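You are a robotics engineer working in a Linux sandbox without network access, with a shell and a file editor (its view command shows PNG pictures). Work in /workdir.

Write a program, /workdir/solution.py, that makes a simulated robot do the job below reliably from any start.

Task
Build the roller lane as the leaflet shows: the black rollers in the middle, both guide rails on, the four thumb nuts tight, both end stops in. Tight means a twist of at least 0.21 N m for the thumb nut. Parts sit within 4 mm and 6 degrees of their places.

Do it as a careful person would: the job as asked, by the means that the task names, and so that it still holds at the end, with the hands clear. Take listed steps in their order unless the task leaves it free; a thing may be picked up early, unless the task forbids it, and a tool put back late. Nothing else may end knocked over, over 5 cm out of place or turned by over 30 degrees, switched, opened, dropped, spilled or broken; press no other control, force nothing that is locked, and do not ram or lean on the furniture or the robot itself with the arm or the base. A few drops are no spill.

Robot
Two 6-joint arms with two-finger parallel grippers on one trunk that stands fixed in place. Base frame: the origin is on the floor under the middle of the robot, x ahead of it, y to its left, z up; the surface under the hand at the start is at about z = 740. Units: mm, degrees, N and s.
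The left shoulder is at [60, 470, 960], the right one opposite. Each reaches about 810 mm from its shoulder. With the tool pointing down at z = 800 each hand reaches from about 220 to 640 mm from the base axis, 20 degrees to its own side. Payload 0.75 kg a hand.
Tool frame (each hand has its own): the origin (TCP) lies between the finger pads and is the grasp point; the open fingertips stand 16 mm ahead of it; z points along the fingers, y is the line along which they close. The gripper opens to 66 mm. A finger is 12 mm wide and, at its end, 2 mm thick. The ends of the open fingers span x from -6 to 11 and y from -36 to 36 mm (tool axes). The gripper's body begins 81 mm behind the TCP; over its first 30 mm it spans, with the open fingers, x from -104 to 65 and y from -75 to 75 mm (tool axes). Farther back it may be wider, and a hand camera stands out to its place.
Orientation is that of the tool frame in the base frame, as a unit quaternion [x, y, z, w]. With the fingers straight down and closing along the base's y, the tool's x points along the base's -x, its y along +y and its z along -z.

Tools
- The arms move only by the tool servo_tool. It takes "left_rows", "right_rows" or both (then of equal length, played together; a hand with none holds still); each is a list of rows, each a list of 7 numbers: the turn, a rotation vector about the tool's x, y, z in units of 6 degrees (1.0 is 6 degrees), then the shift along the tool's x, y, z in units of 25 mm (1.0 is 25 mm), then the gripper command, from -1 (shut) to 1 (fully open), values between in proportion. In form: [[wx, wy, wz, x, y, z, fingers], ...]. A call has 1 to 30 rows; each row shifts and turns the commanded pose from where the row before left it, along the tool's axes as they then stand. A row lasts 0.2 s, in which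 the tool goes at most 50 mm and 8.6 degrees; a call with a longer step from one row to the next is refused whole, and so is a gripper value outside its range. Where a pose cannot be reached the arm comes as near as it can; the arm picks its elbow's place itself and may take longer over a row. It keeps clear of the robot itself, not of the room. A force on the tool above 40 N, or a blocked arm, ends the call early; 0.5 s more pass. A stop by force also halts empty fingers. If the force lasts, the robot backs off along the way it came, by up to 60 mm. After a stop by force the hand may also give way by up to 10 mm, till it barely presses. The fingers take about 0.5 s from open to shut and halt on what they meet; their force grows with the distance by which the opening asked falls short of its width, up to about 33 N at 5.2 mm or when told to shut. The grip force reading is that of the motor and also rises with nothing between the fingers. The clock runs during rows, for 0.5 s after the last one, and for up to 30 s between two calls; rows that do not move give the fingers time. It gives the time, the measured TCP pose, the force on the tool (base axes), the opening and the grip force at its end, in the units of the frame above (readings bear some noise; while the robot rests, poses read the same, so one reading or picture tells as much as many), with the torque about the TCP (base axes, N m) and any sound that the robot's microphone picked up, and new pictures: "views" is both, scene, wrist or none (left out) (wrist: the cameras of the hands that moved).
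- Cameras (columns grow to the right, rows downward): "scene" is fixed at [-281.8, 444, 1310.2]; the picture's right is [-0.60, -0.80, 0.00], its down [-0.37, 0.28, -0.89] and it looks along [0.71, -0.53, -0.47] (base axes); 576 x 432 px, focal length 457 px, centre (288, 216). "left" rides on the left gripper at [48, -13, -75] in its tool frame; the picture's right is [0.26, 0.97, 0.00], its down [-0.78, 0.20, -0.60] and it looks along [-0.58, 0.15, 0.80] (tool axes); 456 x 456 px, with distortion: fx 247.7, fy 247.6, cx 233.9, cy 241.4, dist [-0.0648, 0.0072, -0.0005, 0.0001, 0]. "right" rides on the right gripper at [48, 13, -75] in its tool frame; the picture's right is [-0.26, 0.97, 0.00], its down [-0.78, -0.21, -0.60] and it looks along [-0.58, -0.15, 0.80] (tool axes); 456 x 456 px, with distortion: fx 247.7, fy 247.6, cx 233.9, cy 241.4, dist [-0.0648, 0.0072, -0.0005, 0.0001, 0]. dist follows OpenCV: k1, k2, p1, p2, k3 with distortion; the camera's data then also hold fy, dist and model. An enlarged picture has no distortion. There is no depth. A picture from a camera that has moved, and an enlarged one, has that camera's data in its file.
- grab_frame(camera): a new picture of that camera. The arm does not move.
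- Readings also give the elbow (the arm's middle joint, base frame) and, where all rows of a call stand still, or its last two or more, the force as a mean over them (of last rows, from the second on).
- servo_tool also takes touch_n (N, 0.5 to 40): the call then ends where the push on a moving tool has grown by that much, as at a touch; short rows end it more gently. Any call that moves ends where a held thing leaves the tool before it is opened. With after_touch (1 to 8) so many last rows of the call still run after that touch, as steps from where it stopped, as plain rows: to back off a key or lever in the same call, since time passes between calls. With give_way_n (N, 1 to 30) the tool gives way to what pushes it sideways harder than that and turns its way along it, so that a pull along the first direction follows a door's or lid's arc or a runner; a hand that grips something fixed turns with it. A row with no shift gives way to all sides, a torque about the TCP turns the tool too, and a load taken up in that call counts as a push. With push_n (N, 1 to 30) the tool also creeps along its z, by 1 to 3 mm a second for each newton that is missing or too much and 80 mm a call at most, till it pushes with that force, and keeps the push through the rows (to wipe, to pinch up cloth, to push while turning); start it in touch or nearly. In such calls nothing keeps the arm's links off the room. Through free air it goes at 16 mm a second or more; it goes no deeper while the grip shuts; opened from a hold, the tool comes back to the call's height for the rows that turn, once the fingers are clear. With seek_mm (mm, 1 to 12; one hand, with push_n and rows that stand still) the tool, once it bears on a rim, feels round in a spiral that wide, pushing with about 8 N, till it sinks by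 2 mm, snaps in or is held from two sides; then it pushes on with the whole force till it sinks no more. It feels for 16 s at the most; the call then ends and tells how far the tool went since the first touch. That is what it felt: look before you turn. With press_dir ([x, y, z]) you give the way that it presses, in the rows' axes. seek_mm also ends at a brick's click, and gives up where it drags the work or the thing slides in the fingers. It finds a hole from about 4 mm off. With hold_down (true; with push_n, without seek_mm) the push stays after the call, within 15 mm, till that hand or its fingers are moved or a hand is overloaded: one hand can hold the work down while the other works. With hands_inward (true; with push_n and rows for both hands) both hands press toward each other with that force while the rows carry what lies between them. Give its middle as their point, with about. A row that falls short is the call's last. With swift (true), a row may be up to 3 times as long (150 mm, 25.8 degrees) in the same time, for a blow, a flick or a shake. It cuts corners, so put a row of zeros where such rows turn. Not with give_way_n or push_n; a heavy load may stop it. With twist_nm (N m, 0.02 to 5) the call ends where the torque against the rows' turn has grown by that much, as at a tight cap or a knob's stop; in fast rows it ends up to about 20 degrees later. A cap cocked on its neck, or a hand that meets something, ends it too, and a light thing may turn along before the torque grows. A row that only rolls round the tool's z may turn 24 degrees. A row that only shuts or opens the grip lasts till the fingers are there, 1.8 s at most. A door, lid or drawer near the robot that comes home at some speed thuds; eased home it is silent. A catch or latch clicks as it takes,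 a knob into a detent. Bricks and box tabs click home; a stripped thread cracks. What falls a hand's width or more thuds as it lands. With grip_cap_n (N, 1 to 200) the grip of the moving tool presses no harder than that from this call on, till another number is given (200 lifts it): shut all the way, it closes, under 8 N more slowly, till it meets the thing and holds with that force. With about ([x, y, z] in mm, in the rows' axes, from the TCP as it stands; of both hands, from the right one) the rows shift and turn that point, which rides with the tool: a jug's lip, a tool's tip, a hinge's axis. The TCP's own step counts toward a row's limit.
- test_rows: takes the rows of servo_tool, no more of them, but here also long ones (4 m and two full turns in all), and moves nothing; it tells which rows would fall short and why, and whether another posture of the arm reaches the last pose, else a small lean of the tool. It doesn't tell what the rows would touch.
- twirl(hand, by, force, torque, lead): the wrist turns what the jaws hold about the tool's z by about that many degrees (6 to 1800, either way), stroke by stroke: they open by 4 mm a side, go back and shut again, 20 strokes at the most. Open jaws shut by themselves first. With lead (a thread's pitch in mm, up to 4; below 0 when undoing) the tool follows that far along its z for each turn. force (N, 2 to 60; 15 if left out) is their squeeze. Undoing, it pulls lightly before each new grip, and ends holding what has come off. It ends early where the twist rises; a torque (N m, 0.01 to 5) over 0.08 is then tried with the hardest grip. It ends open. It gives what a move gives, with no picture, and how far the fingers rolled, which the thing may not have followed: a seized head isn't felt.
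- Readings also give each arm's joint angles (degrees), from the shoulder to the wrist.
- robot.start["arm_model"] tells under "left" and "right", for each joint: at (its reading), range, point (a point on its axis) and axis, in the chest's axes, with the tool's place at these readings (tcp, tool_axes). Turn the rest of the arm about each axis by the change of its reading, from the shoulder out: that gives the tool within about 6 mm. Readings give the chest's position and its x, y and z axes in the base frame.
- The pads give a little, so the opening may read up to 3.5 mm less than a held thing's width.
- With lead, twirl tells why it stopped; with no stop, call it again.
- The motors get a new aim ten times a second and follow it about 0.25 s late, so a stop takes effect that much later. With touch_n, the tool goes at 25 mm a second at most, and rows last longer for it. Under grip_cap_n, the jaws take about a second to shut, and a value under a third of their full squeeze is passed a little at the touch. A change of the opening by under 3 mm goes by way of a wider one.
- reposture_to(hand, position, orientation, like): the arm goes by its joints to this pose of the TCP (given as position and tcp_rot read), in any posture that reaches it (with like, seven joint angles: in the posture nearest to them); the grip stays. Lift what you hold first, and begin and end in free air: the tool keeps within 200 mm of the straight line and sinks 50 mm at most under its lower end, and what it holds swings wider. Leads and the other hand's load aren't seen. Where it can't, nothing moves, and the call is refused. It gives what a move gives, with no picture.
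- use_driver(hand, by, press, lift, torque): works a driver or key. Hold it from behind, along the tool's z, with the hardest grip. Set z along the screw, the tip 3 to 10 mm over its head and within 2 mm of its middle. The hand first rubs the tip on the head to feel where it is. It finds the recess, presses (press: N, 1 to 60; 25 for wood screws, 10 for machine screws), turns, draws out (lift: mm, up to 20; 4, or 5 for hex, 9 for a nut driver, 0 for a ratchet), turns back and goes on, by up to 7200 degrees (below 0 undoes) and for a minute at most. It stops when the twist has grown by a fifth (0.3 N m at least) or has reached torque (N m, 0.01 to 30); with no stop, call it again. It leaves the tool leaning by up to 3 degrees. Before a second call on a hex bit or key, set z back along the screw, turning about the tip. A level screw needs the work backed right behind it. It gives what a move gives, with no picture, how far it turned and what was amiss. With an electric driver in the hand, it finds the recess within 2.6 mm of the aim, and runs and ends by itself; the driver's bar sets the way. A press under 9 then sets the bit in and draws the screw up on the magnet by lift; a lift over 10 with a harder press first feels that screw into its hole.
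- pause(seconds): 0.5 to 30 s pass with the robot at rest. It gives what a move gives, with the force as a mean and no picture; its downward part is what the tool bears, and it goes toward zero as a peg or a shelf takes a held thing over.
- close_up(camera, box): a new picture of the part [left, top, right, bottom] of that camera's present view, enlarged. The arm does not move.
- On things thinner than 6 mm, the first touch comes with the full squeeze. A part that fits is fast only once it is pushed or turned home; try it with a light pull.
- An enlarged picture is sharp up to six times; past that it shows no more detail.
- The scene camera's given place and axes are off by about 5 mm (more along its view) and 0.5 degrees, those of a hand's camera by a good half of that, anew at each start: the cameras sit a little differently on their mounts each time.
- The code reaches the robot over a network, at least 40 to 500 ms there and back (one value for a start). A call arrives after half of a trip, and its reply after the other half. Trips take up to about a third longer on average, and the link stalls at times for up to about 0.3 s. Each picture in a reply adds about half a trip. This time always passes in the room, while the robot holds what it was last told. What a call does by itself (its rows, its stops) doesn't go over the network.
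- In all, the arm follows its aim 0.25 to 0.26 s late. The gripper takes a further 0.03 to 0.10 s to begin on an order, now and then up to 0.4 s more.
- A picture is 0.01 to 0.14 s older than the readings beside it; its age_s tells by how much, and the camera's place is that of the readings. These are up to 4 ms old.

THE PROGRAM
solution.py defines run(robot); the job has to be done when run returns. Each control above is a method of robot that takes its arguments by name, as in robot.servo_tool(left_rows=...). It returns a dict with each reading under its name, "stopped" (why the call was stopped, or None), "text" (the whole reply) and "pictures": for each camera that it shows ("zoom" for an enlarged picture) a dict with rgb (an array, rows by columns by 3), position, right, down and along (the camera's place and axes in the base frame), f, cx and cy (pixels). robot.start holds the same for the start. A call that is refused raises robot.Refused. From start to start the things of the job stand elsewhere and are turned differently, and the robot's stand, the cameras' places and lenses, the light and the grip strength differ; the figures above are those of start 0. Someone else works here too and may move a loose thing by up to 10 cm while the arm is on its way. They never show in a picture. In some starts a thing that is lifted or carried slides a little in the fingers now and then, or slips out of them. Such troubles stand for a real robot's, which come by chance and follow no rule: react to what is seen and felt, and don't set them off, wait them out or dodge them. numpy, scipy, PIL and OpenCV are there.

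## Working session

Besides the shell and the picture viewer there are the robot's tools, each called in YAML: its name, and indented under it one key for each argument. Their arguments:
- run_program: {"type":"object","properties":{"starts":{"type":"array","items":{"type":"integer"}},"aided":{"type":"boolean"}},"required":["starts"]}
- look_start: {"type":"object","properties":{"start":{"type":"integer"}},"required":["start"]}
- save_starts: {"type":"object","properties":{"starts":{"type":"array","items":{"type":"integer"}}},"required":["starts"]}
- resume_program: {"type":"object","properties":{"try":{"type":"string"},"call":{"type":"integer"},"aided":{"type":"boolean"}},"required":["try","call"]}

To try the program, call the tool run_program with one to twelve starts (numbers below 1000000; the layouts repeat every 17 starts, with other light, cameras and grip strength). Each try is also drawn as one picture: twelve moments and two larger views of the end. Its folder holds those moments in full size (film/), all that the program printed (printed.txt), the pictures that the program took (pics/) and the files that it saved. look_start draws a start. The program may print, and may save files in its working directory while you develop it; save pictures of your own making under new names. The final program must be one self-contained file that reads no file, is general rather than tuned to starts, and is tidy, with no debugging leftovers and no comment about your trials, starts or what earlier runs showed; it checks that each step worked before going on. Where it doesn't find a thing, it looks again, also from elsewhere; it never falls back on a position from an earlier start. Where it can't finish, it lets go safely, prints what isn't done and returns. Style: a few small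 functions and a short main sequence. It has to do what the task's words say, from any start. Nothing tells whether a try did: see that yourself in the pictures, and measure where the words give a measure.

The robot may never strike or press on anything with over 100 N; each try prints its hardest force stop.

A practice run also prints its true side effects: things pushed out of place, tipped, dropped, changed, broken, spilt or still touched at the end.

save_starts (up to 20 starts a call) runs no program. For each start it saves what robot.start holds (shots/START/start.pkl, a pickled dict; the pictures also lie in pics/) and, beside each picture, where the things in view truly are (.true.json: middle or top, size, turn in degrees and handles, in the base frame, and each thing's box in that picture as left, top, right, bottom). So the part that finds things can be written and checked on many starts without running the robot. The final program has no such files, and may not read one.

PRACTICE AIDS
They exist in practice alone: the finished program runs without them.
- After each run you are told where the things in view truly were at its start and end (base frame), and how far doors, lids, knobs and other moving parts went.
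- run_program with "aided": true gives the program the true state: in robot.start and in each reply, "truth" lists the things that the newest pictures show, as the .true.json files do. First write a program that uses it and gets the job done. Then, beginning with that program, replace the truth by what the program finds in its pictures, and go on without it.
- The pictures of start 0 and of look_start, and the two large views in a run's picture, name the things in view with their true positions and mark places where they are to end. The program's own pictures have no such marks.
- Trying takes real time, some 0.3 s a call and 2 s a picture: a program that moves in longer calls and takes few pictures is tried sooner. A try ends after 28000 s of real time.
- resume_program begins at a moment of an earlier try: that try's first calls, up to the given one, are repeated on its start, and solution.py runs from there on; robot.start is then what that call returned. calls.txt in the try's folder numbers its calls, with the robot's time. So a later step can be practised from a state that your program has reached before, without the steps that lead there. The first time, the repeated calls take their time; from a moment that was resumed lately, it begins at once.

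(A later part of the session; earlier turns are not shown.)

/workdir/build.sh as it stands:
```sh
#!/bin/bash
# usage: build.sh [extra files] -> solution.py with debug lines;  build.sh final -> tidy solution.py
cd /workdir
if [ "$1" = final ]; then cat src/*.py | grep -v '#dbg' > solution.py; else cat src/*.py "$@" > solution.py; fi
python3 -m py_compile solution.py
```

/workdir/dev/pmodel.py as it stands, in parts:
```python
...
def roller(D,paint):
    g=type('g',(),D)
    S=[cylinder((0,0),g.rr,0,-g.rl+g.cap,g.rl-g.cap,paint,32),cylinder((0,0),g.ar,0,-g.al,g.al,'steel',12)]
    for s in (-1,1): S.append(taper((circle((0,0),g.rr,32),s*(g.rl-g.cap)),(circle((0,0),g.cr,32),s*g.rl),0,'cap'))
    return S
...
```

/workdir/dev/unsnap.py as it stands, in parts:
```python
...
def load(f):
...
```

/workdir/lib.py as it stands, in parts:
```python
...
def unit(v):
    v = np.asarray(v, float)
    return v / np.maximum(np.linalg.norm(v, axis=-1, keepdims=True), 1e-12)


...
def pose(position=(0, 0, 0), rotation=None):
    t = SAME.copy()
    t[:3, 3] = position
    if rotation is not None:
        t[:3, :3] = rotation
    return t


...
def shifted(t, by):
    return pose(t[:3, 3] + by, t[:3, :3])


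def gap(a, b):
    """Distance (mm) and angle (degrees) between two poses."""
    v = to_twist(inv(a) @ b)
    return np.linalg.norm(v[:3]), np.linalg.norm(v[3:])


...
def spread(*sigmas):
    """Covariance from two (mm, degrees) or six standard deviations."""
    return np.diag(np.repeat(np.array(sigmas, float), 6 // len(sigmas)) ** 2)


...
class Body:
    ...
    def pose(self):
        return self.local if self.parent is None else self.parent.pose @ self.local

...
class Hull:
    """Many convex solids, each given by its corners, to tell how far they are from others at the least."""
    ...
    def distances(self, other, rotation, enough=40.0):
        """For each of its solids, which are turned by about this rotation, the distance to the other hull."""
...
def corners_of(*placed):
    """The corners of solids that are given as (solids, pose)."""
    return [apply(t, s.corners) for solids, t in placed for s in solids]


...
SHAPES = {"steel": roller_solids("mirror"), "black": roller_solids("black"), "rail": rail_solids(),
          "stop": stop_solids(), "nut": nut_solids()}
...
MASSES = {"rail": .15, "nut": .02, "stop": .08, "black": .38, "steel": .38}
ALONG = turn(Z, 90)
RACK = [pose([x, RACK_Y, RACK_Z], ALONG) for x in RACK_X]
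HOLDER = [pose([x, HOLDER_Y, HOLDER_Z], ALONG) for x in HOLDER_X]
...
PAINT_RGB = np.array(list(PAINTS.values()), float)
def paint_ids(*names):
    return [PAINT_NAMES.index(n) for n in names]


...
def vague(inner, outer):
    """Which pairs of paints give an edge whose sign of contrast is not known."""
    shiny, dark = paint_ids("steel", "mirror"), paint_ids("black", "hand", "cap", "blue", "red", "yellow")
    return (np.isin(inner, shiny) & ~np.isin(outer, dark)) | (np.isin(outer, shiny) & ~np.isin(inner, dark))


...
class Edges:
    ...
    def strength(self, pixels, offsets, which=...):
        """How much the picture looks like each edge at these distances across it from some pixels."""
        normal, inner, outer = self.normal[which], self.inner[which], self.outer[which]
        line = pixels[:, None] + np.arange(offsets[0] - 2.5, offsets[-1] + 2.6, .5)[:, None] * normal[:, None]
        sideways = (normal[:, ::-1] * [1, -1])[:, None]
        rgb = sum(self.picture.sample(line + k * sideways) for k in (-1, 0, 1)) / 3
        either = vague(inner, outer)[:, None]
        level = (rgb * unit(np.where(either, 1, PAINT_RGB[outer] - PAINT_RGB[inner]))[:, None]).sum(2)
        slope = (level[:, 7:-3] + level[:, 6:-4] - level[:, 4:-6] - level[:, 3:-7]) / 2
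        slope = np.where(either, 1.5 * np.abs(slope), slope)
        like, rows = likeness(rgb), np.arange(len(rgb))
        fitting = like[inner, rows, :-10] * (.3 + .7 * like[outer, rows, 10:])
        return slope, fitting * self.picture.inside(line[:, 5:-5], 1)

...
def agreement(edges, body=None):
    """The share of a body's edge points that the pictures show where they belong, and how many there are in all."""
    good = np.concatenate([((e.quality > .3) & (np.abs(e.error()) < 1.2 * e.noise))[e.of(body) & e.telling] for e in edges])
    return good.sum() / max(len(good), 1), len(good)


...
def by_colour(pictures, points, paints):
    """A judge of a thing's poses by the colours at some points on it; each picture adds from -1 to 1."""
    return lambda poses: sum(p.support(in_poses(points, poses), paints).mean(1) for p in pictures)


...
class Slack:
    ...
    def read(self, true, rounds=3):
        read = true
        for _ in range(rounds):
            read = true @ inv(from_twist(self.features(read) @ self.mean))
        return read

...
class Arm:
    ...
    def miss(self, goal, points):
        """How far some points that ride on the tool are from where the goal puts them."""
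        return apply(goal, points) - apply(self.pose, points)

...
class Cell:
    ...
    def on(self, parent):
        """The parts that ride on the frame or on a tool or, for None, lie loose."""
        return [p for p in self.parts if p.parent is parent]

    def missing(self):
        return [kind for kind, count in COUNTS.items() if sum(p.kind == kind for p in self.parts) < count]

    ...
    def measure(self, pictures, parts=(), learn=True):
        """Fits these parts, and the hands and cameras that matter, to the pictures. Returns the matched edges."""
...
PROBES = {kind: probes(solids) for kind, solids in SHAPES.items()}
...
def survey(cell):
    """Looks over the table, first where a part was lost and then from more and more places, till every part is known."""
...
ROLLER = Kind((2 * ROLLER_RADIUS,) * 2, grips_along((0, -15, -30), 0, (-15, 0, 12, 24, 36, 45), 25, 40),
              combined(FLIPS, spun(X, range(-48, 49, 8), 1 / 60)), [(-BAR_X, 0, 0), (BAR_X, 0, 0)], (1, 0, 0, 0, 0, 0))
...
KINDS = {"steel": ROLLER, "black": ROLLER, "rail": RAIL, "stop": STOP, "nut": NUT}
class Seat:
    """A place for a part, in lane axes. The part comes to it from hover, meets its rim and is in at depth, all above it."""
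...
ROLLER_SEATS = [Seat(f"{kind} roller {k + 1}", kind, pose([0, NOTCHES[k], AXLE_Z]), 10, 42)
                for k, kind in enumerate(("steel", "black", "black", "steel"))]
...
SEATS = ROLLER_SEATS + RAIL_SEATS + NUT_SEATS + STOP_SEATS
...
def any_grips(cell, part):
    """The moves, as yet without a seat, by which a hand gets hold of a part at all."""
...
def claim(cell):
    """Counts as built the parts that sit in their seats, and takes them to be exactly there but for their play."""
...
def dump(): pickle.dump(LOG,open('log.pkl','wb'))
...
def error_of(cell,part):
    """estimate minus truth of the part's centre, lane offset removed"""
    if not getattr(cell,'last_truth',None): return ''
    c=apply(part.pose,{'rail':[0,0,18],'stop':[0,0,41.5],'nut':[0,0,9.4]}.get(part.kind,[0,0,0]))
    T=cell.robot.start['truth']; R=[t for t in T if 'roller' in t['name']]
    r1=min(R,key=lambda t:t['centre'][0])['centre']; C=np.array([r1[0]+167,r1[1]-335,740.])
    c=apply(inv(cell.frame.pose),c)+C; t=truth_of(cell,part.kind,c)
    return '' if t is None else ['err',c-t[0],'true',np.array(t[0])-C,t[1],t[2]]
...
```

View /tmp/m.png

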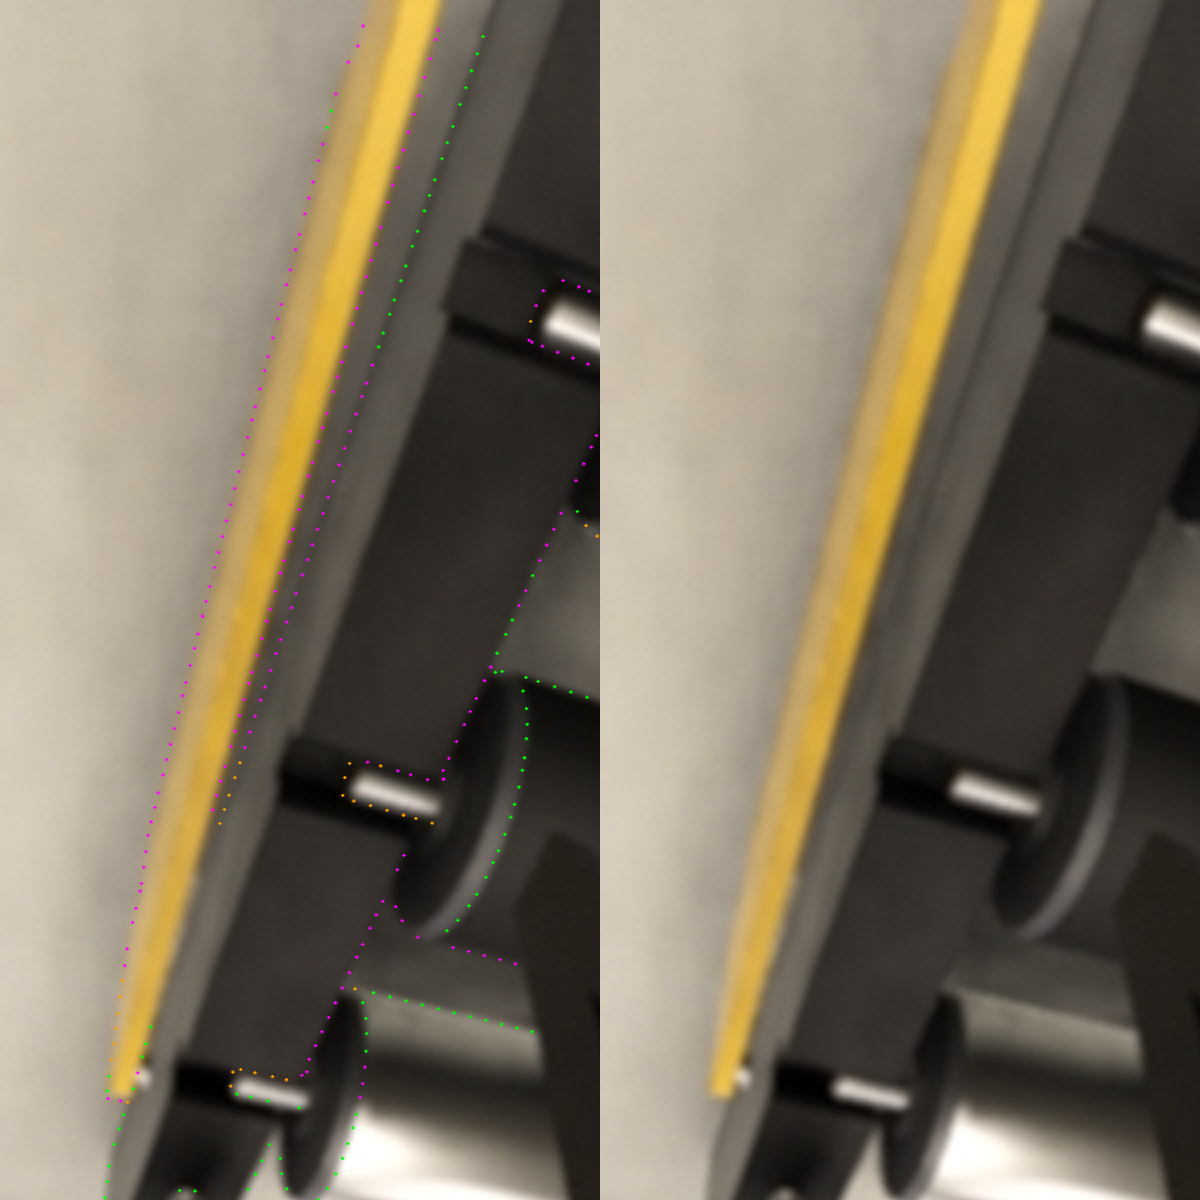

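```bash
cd /workdir && cat dev/t_loc.py; ls runs | awk -F_ '{print $1}' | sort | uniq -c | tail -8; ls runs/032_*/snap_* | wc -l; ls runs/034_*/snap_*{locate,confirm}.pkl | wc -l
```

```text
from unsnap import *
import time
ims=[]
for f in sys.argv[1:]:
    cell,pics,part,d=load('/workdir/runs/'+f); S.SHEET.clear(); b=part.pose; t=time.time()
    ok=S.locate(cell,pics,part,d['doubt']) if 'doubt' in d else S.confirm(cell,pics,[part])
    e=[S.Edges(p,[x for x in cell.bodies() if x is not p.camera.parent],[cell.frame,part]+cell.left.fingers+cell.right.fingers) for p in pics]
    for x in e: x.match(2.5)
    print(f,bool(ok),S.to_twist(S.inv(b)@part.pose),[np.round(S.agreement([x],part),2) for x in e],S.error_of(cell,part),'%.1fs'%(time.time()-t))
    ims+=[S.draw(x) for x in e]
S.sheet(ims,'/tmp/m.png',3)
      1 027
      1 028
      6 029
      1 030
      1 031
     12 032
     12 033
     12 034
806
988
```

```bash
cd /workdir && cat > dev/t_all.py <<'E'
# usage: t_all.py LIB out glob k n  -- replays locate / close confirm snaps, stores agreement and error
import sys,os,importlib,glob,pickle; sys.path[:0]=['/workdir','/workdir/dev','/tmp/libs']
os.environ['OMP_NUM_THREADS']='1'
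sys.modules['lib']=importlib.import_module(sys.argv[1])
from unsnap import *
k,n=map(int,sys.argv[4].split('/')); out={}
for f in sorted(glob.glob('/workdir/runs/'+sys.argv[3]))[k::n]:
    if not f.endswith(('locate.pkl','confirm.pkl')): continue
    cell,pics,part,d=load(f)
    if part is None or ('parts' in d and (len(d['parts'])>1 or len(pics)>1)): continue
    part.cov=S.spread(*d['doubt']) if 'doubt' in d else S.spread(2.5,2.5,1,1,1,1.5)
    e=cell.measure(pics,[part]); err=S.error_of(cell,part)
    out[f]=dict(kind=part.kind,tag='held' if part.parent in (cell.left.tool,cell.right.tool) else 'placed' if 'doubt' in d else 'sight',share=S.agreement(e,part)[0],all=S.agreement(e)[0],err=err[1] if err else None,
                tilt=np.degrees(np.arccos(np.clip(part.pose[2,2],-1,1))),ttilt=err[5] if err else None, pose=part.pose)
pickle.dump(out,open(sys.argv[2],'wb'))
E
mkdir -p /tmp/libs && cp lib.py /tmp/libs/libA.py && python3 - <<'E'
s=open('/workdir/lib.py').read()
old="        level = (rgb * unit(np.where(either, 1, PAINT_RGB[outer] - PAINT_RGB[inner]))[:, None]).sum(2)\n"
assert old in s
for name,share in (('B',.7),):
    new=f"""        contrast = np.where(either, 1, PAINT_RGB[outer] - PAINT_RGB[inner])
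        contrast = contrast - {share} * contrast.mean(1, keepdims=True) * (np.ptp(contrast, axis=1, keepdims=True) > .3) * ((inner == 0) | (outer == 0))[:, None]
        level = (rgb * unit(contrast)[:, None]).sum(2)
"""
    open(f'/tmp/libs/lib{name}.py','w').write(s.replace(old,new))
E
cd /tmp && (time timeout 560 python3 /workdir/dev/t_all.py libA /tmp/A.pkl '032_*/snap_*' 0/1) 2>&1 | tail -4 & cd /tmp && (timeout 560 python3 /workdir/dev/t_all.py libB /tmp/B.pkl '032_*/snap_*' 0/1) 2>&1 | tail -4; wait
```

```text
real	4m51.198s
user	4m41.509s
sys	0m6.558s
```

```bash
cd /workdir && cat > dev/t_cmp.py <<'E'
import sys,pickle,numpy as np
np.set_printoptions(precision=2,suppress=True,linewidth=170)
D=[pickle.load(open(f,'rb')) for f in sys.argv[1:]]
for kind in ('rail','nut','stop','steel','black'):
    for tag in ('sight','held','placed'):
        for name,d in zip(sys.argv[1:],D):
            R=[d[f] for f,r in D[0].items() if r['kind']==kind and r['tag']==tag and r['err'] is not None and r['share']>.3 and f in d]
            if not R: continue
            e=np.array([r['err'] for r in R]); s=np.array([r['share'] for r in R])
            print(kind,tag,name[5:6],len(R),'share mean %.2f p5 %.2f min %.2f'%(s.mean(),np.percentile(s,5),s.min()),'mean',e.mean(0),'rms',np.sqrt((e**2).mean(0)),'max',np.abs(e).max(0),'tilt p95 %.2f'%np.percentile([r['tilt'] for r in R],95) if tag=='placed' and kind in('rail','nut') else '')
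E
python3 dev/t_cmp.py /tmp/A.pkl /tmp/B.pkl
```

```text
rail sight A 47 share mean 1.00 p5 0.99 min 0.92 mean [0.01 0.15 0.43] rms [0.34 0.98 0.65] max [0.74 3.65 1.91] 
rail sight B 47 share mean 1.00 p5 0.99 min 0.92 mean [0.01 0.15 0.31] rms [0.33 0.95 0.59] max [0.72 3.51 1.79] 
rail held A 23 share mean 0.84 p5 0.76 min 0.74 mean [0.14 0.16 0.17] rms [0.37 0.53 0.41] max [0.96 0.93 0.65] 
rail held B 23 share mean 0.85 p5 0.78 min 0.76 mean [0.14 0.17 0.18] rms [0.38 0.55 0.41] max [0.97 0.96 0.64] 
rail placed A 22 share mean 0.83 p5 0.74 min 0.74 mean [ 0.14 -0.14 -0.14] rms [0.38 0.71 0.53] max [0.66 1.53 1.45] tilt p95 1.58
rail placed B 22 share mean 0.84 p5 0.77 min 0.74 mean [ 0.12 -0.14 -0.13] rms [0.37 0.71 0.52] max [0.68 1.54 1.46] tilt p95 1.19
nut sight A 131 share mean 0.91 p5 0.74 min 0.60 mean [-0.14  0.01  0.05] rms [0.48 0.58 0.63] max [1.65 1.61 1.55] 
nut sight B 131 share mean 0.92 p5 0.75 min 0.59 mean [-0.13 -0.    0.01] rms [0.47 0.58 0.62] max [1.63 1.7  1.52] 
nut held A 63 share mean 0.89 p5 0.77 min 0.72 mean [-0.04  0.05  0.19] rms [0.41 0.45 0.5 ] max [1.06 1.77 1.52] 
nut held B 63 share mean 0.90 p5 0.77 min 0.73 mean [-0.04  0.06  0.19] rms [0.41 0.45 0.5 ] max [1.03 1.76 1.52] 
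nut placed A 151 share mean 0.88 p5 0.78 min 0.73 mean [0.07 0.02 0.25] rms [0.24 0.37 0.48] max [0.93 2.01 1.89] tilt p95 0.81
nut placed B 151 share mean 0.88 p5 0.79 min 0.70 mean [0.07 0.02 0.25] rms [0.24 0.37 0.47] max [0.93 2.   1.88] tilt p95 0.78
stop sight A 44 share mean 0.90 p5 0.82 min 0.82 mean [ 0.04 -0.02  0.39] rms [0.23 0.47 0.43] max [0.57 1.22 0.71] 
stop sight B 44 share mean 0.95 p5 0.89 min 0.88 mean [ 0.05 -0.08  0.34] rms [0.24 0.42 0.39] max [0.58 1.13 0.6 ] 
stop held A 45 share mean 0.87 p5 0.78 min 0.76 mean [ 0.04 -0.02  0.4 ] rms [0.3  0.66 0.61] max [0.67 1.9  1.91] 
stop held B 45 share mean 0.90 p5 0.82 min 0.82 mean [ 0.04 -0.03  0.33] rms [0.3  0.63 0.6 ] max [0.65 1.9  1.81] 
stop placed A 22 share mean 0.82 p5 0.67 min 0.64 mean [0.07 0.07 0.58] rms [0.36 0.57 0.8 ] max [0.83 1.1  1.73] 
stop placed B 22 share mean 0.87 p5 0.72 min 0.66 mean [0.05 0.07 0.82] rms [0.37 0.52 0.89] max [0.85 1.11 1.8 ] 
steel sight A 46 share mean 0.80 p5 0.71 min 0.59 mean [ 0.01  0.31 -0.1 ] rms [0.26 0.86 0.38] max [0.6  2.37 1.19] 
steel sight B 46 share mean 0.80 p5 0.71 min 0.59 mean [ 0.    0.31 -0.11] rms [0.26 0.87 0.38] max [0.6  2.37 1.19] 
steel held A 34 share mean 0.80 p5 0.70 min 0.65 mean [-0.06 -0.04  0.12] rms [0.38 0.66 0.5 ] max [0.77 2.24 1.76] 
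steel held B 34 share mean 0.80 p5 0.70 min 0.65 mean [-0.06 -0.02  0.12] rms [0.38 0.66 0.51] max [0.77 2.22 1.79] 
steel placed A 22 share mean 0.81 p5 0.74 min 0.73 mean [ 0.04 -0.03  0.55] rms [0.29 0.35 0.57] max [0.61 0.66 0.7 ] 
steel placed B 22 share mean 0.81 p5 0.74 min 0.73 mean [ 0.04 -0.03  0.56] rms [0.29 0.34 0.57] max [0.61 0.67 0.7 ] 
black sight A 44 share mean 0.92 p5 0.67 min 0.64 mean [ 0.    0.63 -0.13] rms [0.26 1.18 0.28] max [0.74 3.75 0.94] 
black sight B 44 share mean 0.92 p5 0.67 min 0.64 mean [ 0.    0.63 -0.13] rms [0.26 1.18 0.28] max [0.74 3.75 0.94] 
black held A 28 share mean 0.83 p5 0.73 min 0.50 mean [-0.08 -0.13  0.33] rms [0.33 0.79 0.74] max [0.83 2.38 2.94] 
black held B 28 share mean 0.83 p5 0.73 min 0.51 mean [-0.08 -0.13  0.33] rms [0.33 0.79 0.74] max [0.83 2.37 2.91] 
black placed A 22 share mean 0.81 p5 0.74 min 0.71 mean [0.07 0.09 0.51] rms [0.29 0.38 0.53] max [0.61 0.88 0.94] 
black placed B 22 share mean 0.81 p5 0.73 min 0.70 mean [0.07 0.1  0.51] rms [0.29 0.38 0.53] max [0.61 0.88 0.94] 
```

```bash
cd /workdir && cp -r src src_034 && python3 - <<'E'
import sys; sys.path.insert(0,'/workdir/dev'); from ed import sub
sub('c_','''def usable(inner, outer):''','''def contrast(inner, outer):
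    """The way the colour changes across edges. Beside a coloured part the table may lie in shadow, so brightness counts less."""
    change = np.where(vague(inner, outer)[:, None], 1, PAINT_RGB[outer] - PAINT_RGB[inner])
    tinted = (np.ptp(change, axis=1) > .3) & np.isin(outer, paint_ids("table"))
    return unit(change - .7 * change.mean(1, keepdims=True) * tinted[:, None])


def usable(inner, outer):''')
sub('c_','''        either = vague(inner, outer)[:, None]
        level = (rgb * unit(np.where(either, 1, PAINT_RGB[outer] - PAINT_RGB[inner]))[:, None]).sum(2)
''','''        level = (rgb * contrast(inner, outer)[:, None]).sum(2)
''')
sub('c_','slope = np.where(either, 1.5 * np.abs(slope), slope)','slope = np.where(vague(inner, outer)[:, None], 1.5 * np.abs(slope), slope)')
sub('i_','return np.linalg.norm(miss[:, :2], axis=1).max(), miss[:, 2].max() - seat.depth, tilt','return np.linalg.norm(miss[:, :2], axis=1).max(), miss[:, 2].mean() - seat.depth, tilt')
sub('h_','''    kind, mass, dice, picks, options = KINDS[part.kind], MASSES[part.kind], cell.dice, list(any_grips(cell, part)), []
''','''    kind, mass, dice, picks, options = KINDS[part.kind], MASSES[part.kind], cell.dice, list(any_grips(cell, part)), []
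    picks = [pick for pick in picks if pick.arm.held is not part] or picks
''')
sub('k_','''    if cell.missing():
        survey(cell)
        claim(cell)
''','''    if cell.missing():
        with suppress(Trouble):
            survey(cell)
        claim(cell)
''')
sub('g_','''    """The likeliest poses of a missing part: in a seat, and on the table in each way that it can lie."""
    points, paints = PROBES[kind]
    places = [seat.local for seat in SEATS if seat.kind == kind and seat not in cell.built]
    places += [place @ pose(x * X) for place in HOLDER for x in range(-50, 51, 5)] * (kind == "stop")
    places = [cell.frame.pose @ shifted(place, up * Z) for place in places for up in (0, 4, 8)[:1 + 2 * (kind == "nut")]]
    if places:
        yield 0, places[by_colour(pictures, points, paints)(np.array(places)).argmax()]
''','''    """The likeliest poses of a missing part: in a seat or a stand, and on the table in each way that it can lie."""
    points, paints = PROBES[kind]
    slides = {"nut": np.c_[[0, 4, 8]] * Z, "stop": np.c_[range(-50, 51, 5)] * X}.get(kind, [0 * X])
    for seat in [seat for seat in SEATS if seat.kind == kind and seat not in cell.built] + free_stands(cell, kind):
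        places = cell.frame.pose @ seat.local @ [pose(by) for by in slides]
        yield 0, places[by_colour(pictures, points, paints)(places).argmax()]
''')
sub('h_','''def spare_seats(cell, part):
    """Free places in which a part can be left for a while."""
    kind, frame = part.kind, cell.frame.pose
    if kind in ("nut", "rail"):
        spots = [(x, y) for x in (-210, -165, -80, 0, 60) for y in range(-468, 469, 52) if x < -150 or abs(y) > 200]
        others = Hull(corners_of(*((b.solids, b.pose) for b in [cell.frame, cell.stands] + cell.parts if b is not part)))
        places = [pose([x, y, 0], ALONG) for x, y in spots]
        rooms = [Hull(corners_of((SHAPES[kind], frame @ place))).distances(others, frame[:3, :3]).min() for place in places]
        return [Seat("table", kind, place, turns=[(cost + max(45 - room, 0) / 20, t) for cost, t in KINDS[kind].turns])
                for place, room in zip(places, rooms) if room > 18]
    if kind == "stop":
        seats = [Seat("holder", kind, place, 16, 32) for place in HOLDER]
    else:
        seats = [Seat("notch", kind, seat.local, seat.rim, seat.hover) for seat in ROLLER_SEATS]
        seats += [Seat("rack", kind, place, 6, 35) for place in RACK]
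    return [s for s in seats if all(gap(frame @ s.local, p.pose)[0] > 30 for p in cell.parts if not p.parent or p.parent is cell.frame)]
''','''def free_stands(cell, kind):
    """The empty places in the holder for an end stop, and in the rack and the notches for a roller."""
    seats = [Seat("holder", kind, place, 16, 32) for place in HOLDER if kind == "stop"]
    if KINDS[kind] is ROLLER:
        seats += [Seat("notch", kind, seat.local, seat.rim, seat.hover) for seat in ROLLER_SEATS]
        seats += [Seat("rack", kind, place, 6, 35) for place in RACK]
    lying = cell.on(None) + cell.on(cell.frame)
    return [seat for seat in seats if all(gap(cell.frame.pose @ seat.local, p.pose)[0] > 30 for p in lying)]


def spare_seats(cell, part):
    """Free places in which a part can be left for a while."""
    kind, frame = part.kind, cell.frame.pose
    if kind not in ("nut", "rail"):
        return free_stands(cell, kind)
    places = [pose([x, y, 0], ALONG) for x in (-210, -165, -80, 0, 60) for y in range(-468, 469, 52) if x < -150 or abs(y) > 200]
    others = Hull(corners_of(*((b.solids, b.pose) for b in [cell.frame, cell.stands] + cell.parts if b is not part)))
    rooms = [Hull(corners_of((SHAPES[kind], frame @ place))).distances(others, frame[:3, :3]).min() for place in places]
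    return [Seat("table", kind, place, turns=[(cost + max(45 - room, 0) / 20, t) for cost, t in KINDS[kind].turns])
            for place, room in zip(places, rooms) if room > 18]
''')
E
./build.sh dev/tools.py && cp solution.py lib.py && cat dev/t_drop.py dev/two.sh; cat dev/t_disc.py
```

```text
# usage: t_drop.py kinds [which 0/1] [part k/n]  -> discovery on drop snapshots
import sys,glob,time,os; sys.path.insert(0,'/workdir/dev')
from unsnap import *
MID={'rail':[0,0,18],'stop':[0,0,41.5],'nut':[0,0,9.4]}
def cases(kinds,which=0,runs='033'):
    for run in sorted(glob.glob(f'/workdir/runs/{runs}_*')):
        for j,f in enumerate(sorted(glob.glob(run+'/snap_*_drop.pkl'))[which::2]):
            d=pickle.load(open(f,'rb'))
            if d['kind'] in kinds: yield f,run[-3:]+':%d'%j
def centre(cell,p): return S.apply(S.inv(cell.frame.pose),S.apply(p.pose,MID.get(p.kind,[0,0,0])))
def lost(cell,d):
    known=[centre(cell,p) for p in cell.parts if p.kind==d['kind']]; T={}
    for t in d['truth']:
        c=np.array(t['centre'])-origin(d)
        if kind_of(t)==d['kind'] and all(np.linalg.norm(c-k)>8 for k in known): T[tuple(c)]=(c,t['yaw'],t['tilt'])
    return list(T.values())
if __name__=='__main__':
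    kinds=sys.argv[1].split(','); which=int(sys.argv[2]) if len(sys.argv)>2 else 0; k,n=map(int,sys.argv[3].split('/')) if len(sys.argv)>3 else (0,1)
    only=os.environ.get('ONLY')
    if os.environ.get('V'): S.trace=lambda *a:print(*a)
    for i,(f,name) in enumerate(cases(kinds,which,os.environ.get('RUNS','033'))):
        if i%n!=k or (only and name not in only.split(',')): continue
        cell,pics,_,d=load(f); t0=time.process_time(); kind=d['kind']
        S.confirm(cell,pics,cell.on(None)); T=lost(cell,d)
        ok=S.discover(cell,pics,kind)
        if ok:
            p=cell.parts[-1]; e=cell.measure(pics,[p],learn=False); c=centre(cell,p)
            t=min(T,key=lambda t:np.linalg.norm(t[0]-c)) if T else (c*0,0,0); ax=p.pose[:3,0 if kind in('steel','black') else 2]
            err=np.linalg.norm(t[0]-c); tilt=np.degrees(np.arccos(ax[2])); terr=abs(tilt-t[2]) if kind not in('steel','black') else abs(abs(tilt-90)-abs(t[2]-90))
            print(name,kind,'OK ' if err<5 and terr<10 else 'BAD','err %.1f tilt %.0f/%s'%(err,tilt,t[2]),'true',t[0],'agr %.2f %d'%S.agreement(e,p),'paint %.2f'%S.painted(pics,p),'%.0fs'%(time.process_time()-t0),flush=True)
            os.makedirs('/tmp/found',exist_ok=True); pickle.dump((f,p.kind,p.pose,err<5 and terr<10),open('/tmp/found/%s_%d.pkl'%(name,which),'wb'))
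            if only: S.sheet([S.draw(x,1.3) for x in e],'/tmp/m.png',3)
        else:
            print(name,kind,'none',[(t[0],t[2]) for t in T],'%.0fs'%(time.process_time()-t0),flush=True)
            if only: S.sheet([cv2.resize(x.raw.astype(np.uint8),None,fx=1.3,fy=1.3) for x in pics],'/tmp/m.png',3)
#!/bin/bash
cd /workdir; ./build.sh dev/tools.py; cp solution.py lib.py
python3 dev/t_drop.py $1 ${2:-0} 0/2 > /tmp/o0.txt 2>&1 & python3 dev/t_drop.py $1 ${2:-0} 1/2 > /tmp/o1.txt 2>&1; wait; cat /tmp/o0.txt /tmp/o1.txt | sort -k2,2 -k1,1 | sed -e 's/array//g' -e 's/  */ /g' | cut -c1-150
from unsnap import *
import glob,time
def tr(*a):
    if a[0].strip() in('candidate','lengthwise'): print('   ',*[np.round(x,2) if not isinstance(x,(str,list)) else x for x in a[1:]])
if os.environ.get('V'): S.trace=tr
for run in sys.argv[1:]:
    for f in sorted(glob.glob(f'/workdir/runs/{run}/snap_00[0-9][0-9]_confirm.pkl')):
        cell,pics,part,d=load(f)
        if len(pics)<2 or cell.built or not cell.on(None): continue
        for p in cell.on(None): cell.forget(p)
        t=time.time()
        for kind in cell.missing():
            while kind in cell.missing() and S.discover(cell,pics,kind): pass
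        S.confirm(cell,pics,cell.on(None))
        print(f[14:],'%.0fs'%(time.time()-t),[(p.kind,round(p.pose[2,2],1),np.round(np.linalg.norm(S.error_of(cell,p)[1]),1)) for p in cell.on(None)])
        break
```

```bash
cd /workdir && sed -i 's/cell,pics,_,d=load(f); t0=time.process_time(); kind=d\[.kind.\]/&; cell.setbacks=1/' dev/t_drop.py && sed -i "s/for j,f in enumerate(sorted(glob.glob(run+'\/snap_\*_drop.pkl'))\[which::2\]):/for j,f in enumerate(sorted(glob.glob(run+'\/snap_*_drop.pkl'))[which::2 if runs=='033' else 1]):/" dev/t_drop.py && (RUNS=034 timeout 570 dev/two.sh steel,black,stop 0)
```

```text
201:0 black OK err 0.4 tilt 90/90 true [ 66. 333. 31.] agr 0.94 171 paint 0.99 5s
205:1 black OK err 0.6 tilt 86/94 true [ 27. 215. 37.] agr 0.92 139 paint 0.99 37s
205:2 black OK err 0.8 tilt 90/90 true [ -9. 163. 33.] agr 0.96 249 paint 0.99 5s
206:0 black OK err 0.5 tilt 87/87 true [ 1. 34. 60.] agr 0.92 148 paint 0.99 5s
209:0 black OK err 1.5 tilt 90/90 true [-10. 275. 31.] agr 0.86 138 paint 1.00 3s
210:0 black OK err 1.0 tilt 91/88 true [ 0. 24. 62.] agr 0.79 136 paint 1.00 34s
215:0 black OK err 0.8 tilt 86/86 true [-13. 100. 30.] agr 0.93 268 paint 1.00 5s
205:0 steel OK err 0.4 tilt 90/90 true [-201. 59. 25.] agr 0.86 218 paint 0.93 39s
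210:1 steel OK err 0.9 tilt 95/94 true [ -6. 248. 29.] agr 0.84 159 paint 0.98 36s
214:0 steel OK err 2.0 tilt 89/90 true [-90. 333. 31.] agr 0.81 122 paint 0.95 28s
200:6 stop OK err 1.0 tilt 7/7 true [ 2. -332. 46.] agr 0.90 68 paint 0.74 30s
200:7 stop OK err 0.5 tilt 89/90 true [ -25. -232. 9.] agr 0.93 181 paint 0.94 3s
201:1 stop OK err 1.0 tilt 101/100 true [ -23. -321. 18.] agr 0.86 189 paint 0.96 32s
204:3 stop OK err 0.5 tilt 90/90 true [-209. 52. 2.] agr 0.99 187 paint 1.00 3s
205:7 stop OK err 0.7 tilt 7/7 true [ 11. -346. 46.] agr 0.96 71 paint 0.96 3s
205:8 stop OK err 3.9 tilt 104/105 true [ -25. -336. 15.] agr 0.86 155 paint 0.85 32s
206:3 stop OK err 0.6 tilt 0/0 true [-28. -18. 121.] agr 0.96 168 paint 0.92 30s
210:4 stop BAD err 0.7 tilt 180/0 true [-119. -14. 41.] agr 0.64 219 paint 0.47 28s
210:5 stop OK err 0.9 tilt 0/0 true [ -1. -190. 54.] agr 0.99 190 paint 0.99 3s
212:2 stop OK err 2.7 tilt 86/84 true [ -41. -240. 11.] agr 0.85 135 paint 1.00 3s
214:4 stop OK err 0.7 tilt 84/84 true [ 91. -292. 18.] agr 0.94 181 paint 1.00 30s
216:4 stop OK err 1.7 tilt 0/0 true [ -10. -272. 46.] agr 0.96 112 paint 0.64 30s
```

```bash
cd /workdir && ./build.sh dev/tools.py && cp solution.py lib.py && timeout 400 python3 dev/fake.py 12 13 2>&1 | tail
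```

```text
12 The roller lane is built.
13 The roller lane is built.
```

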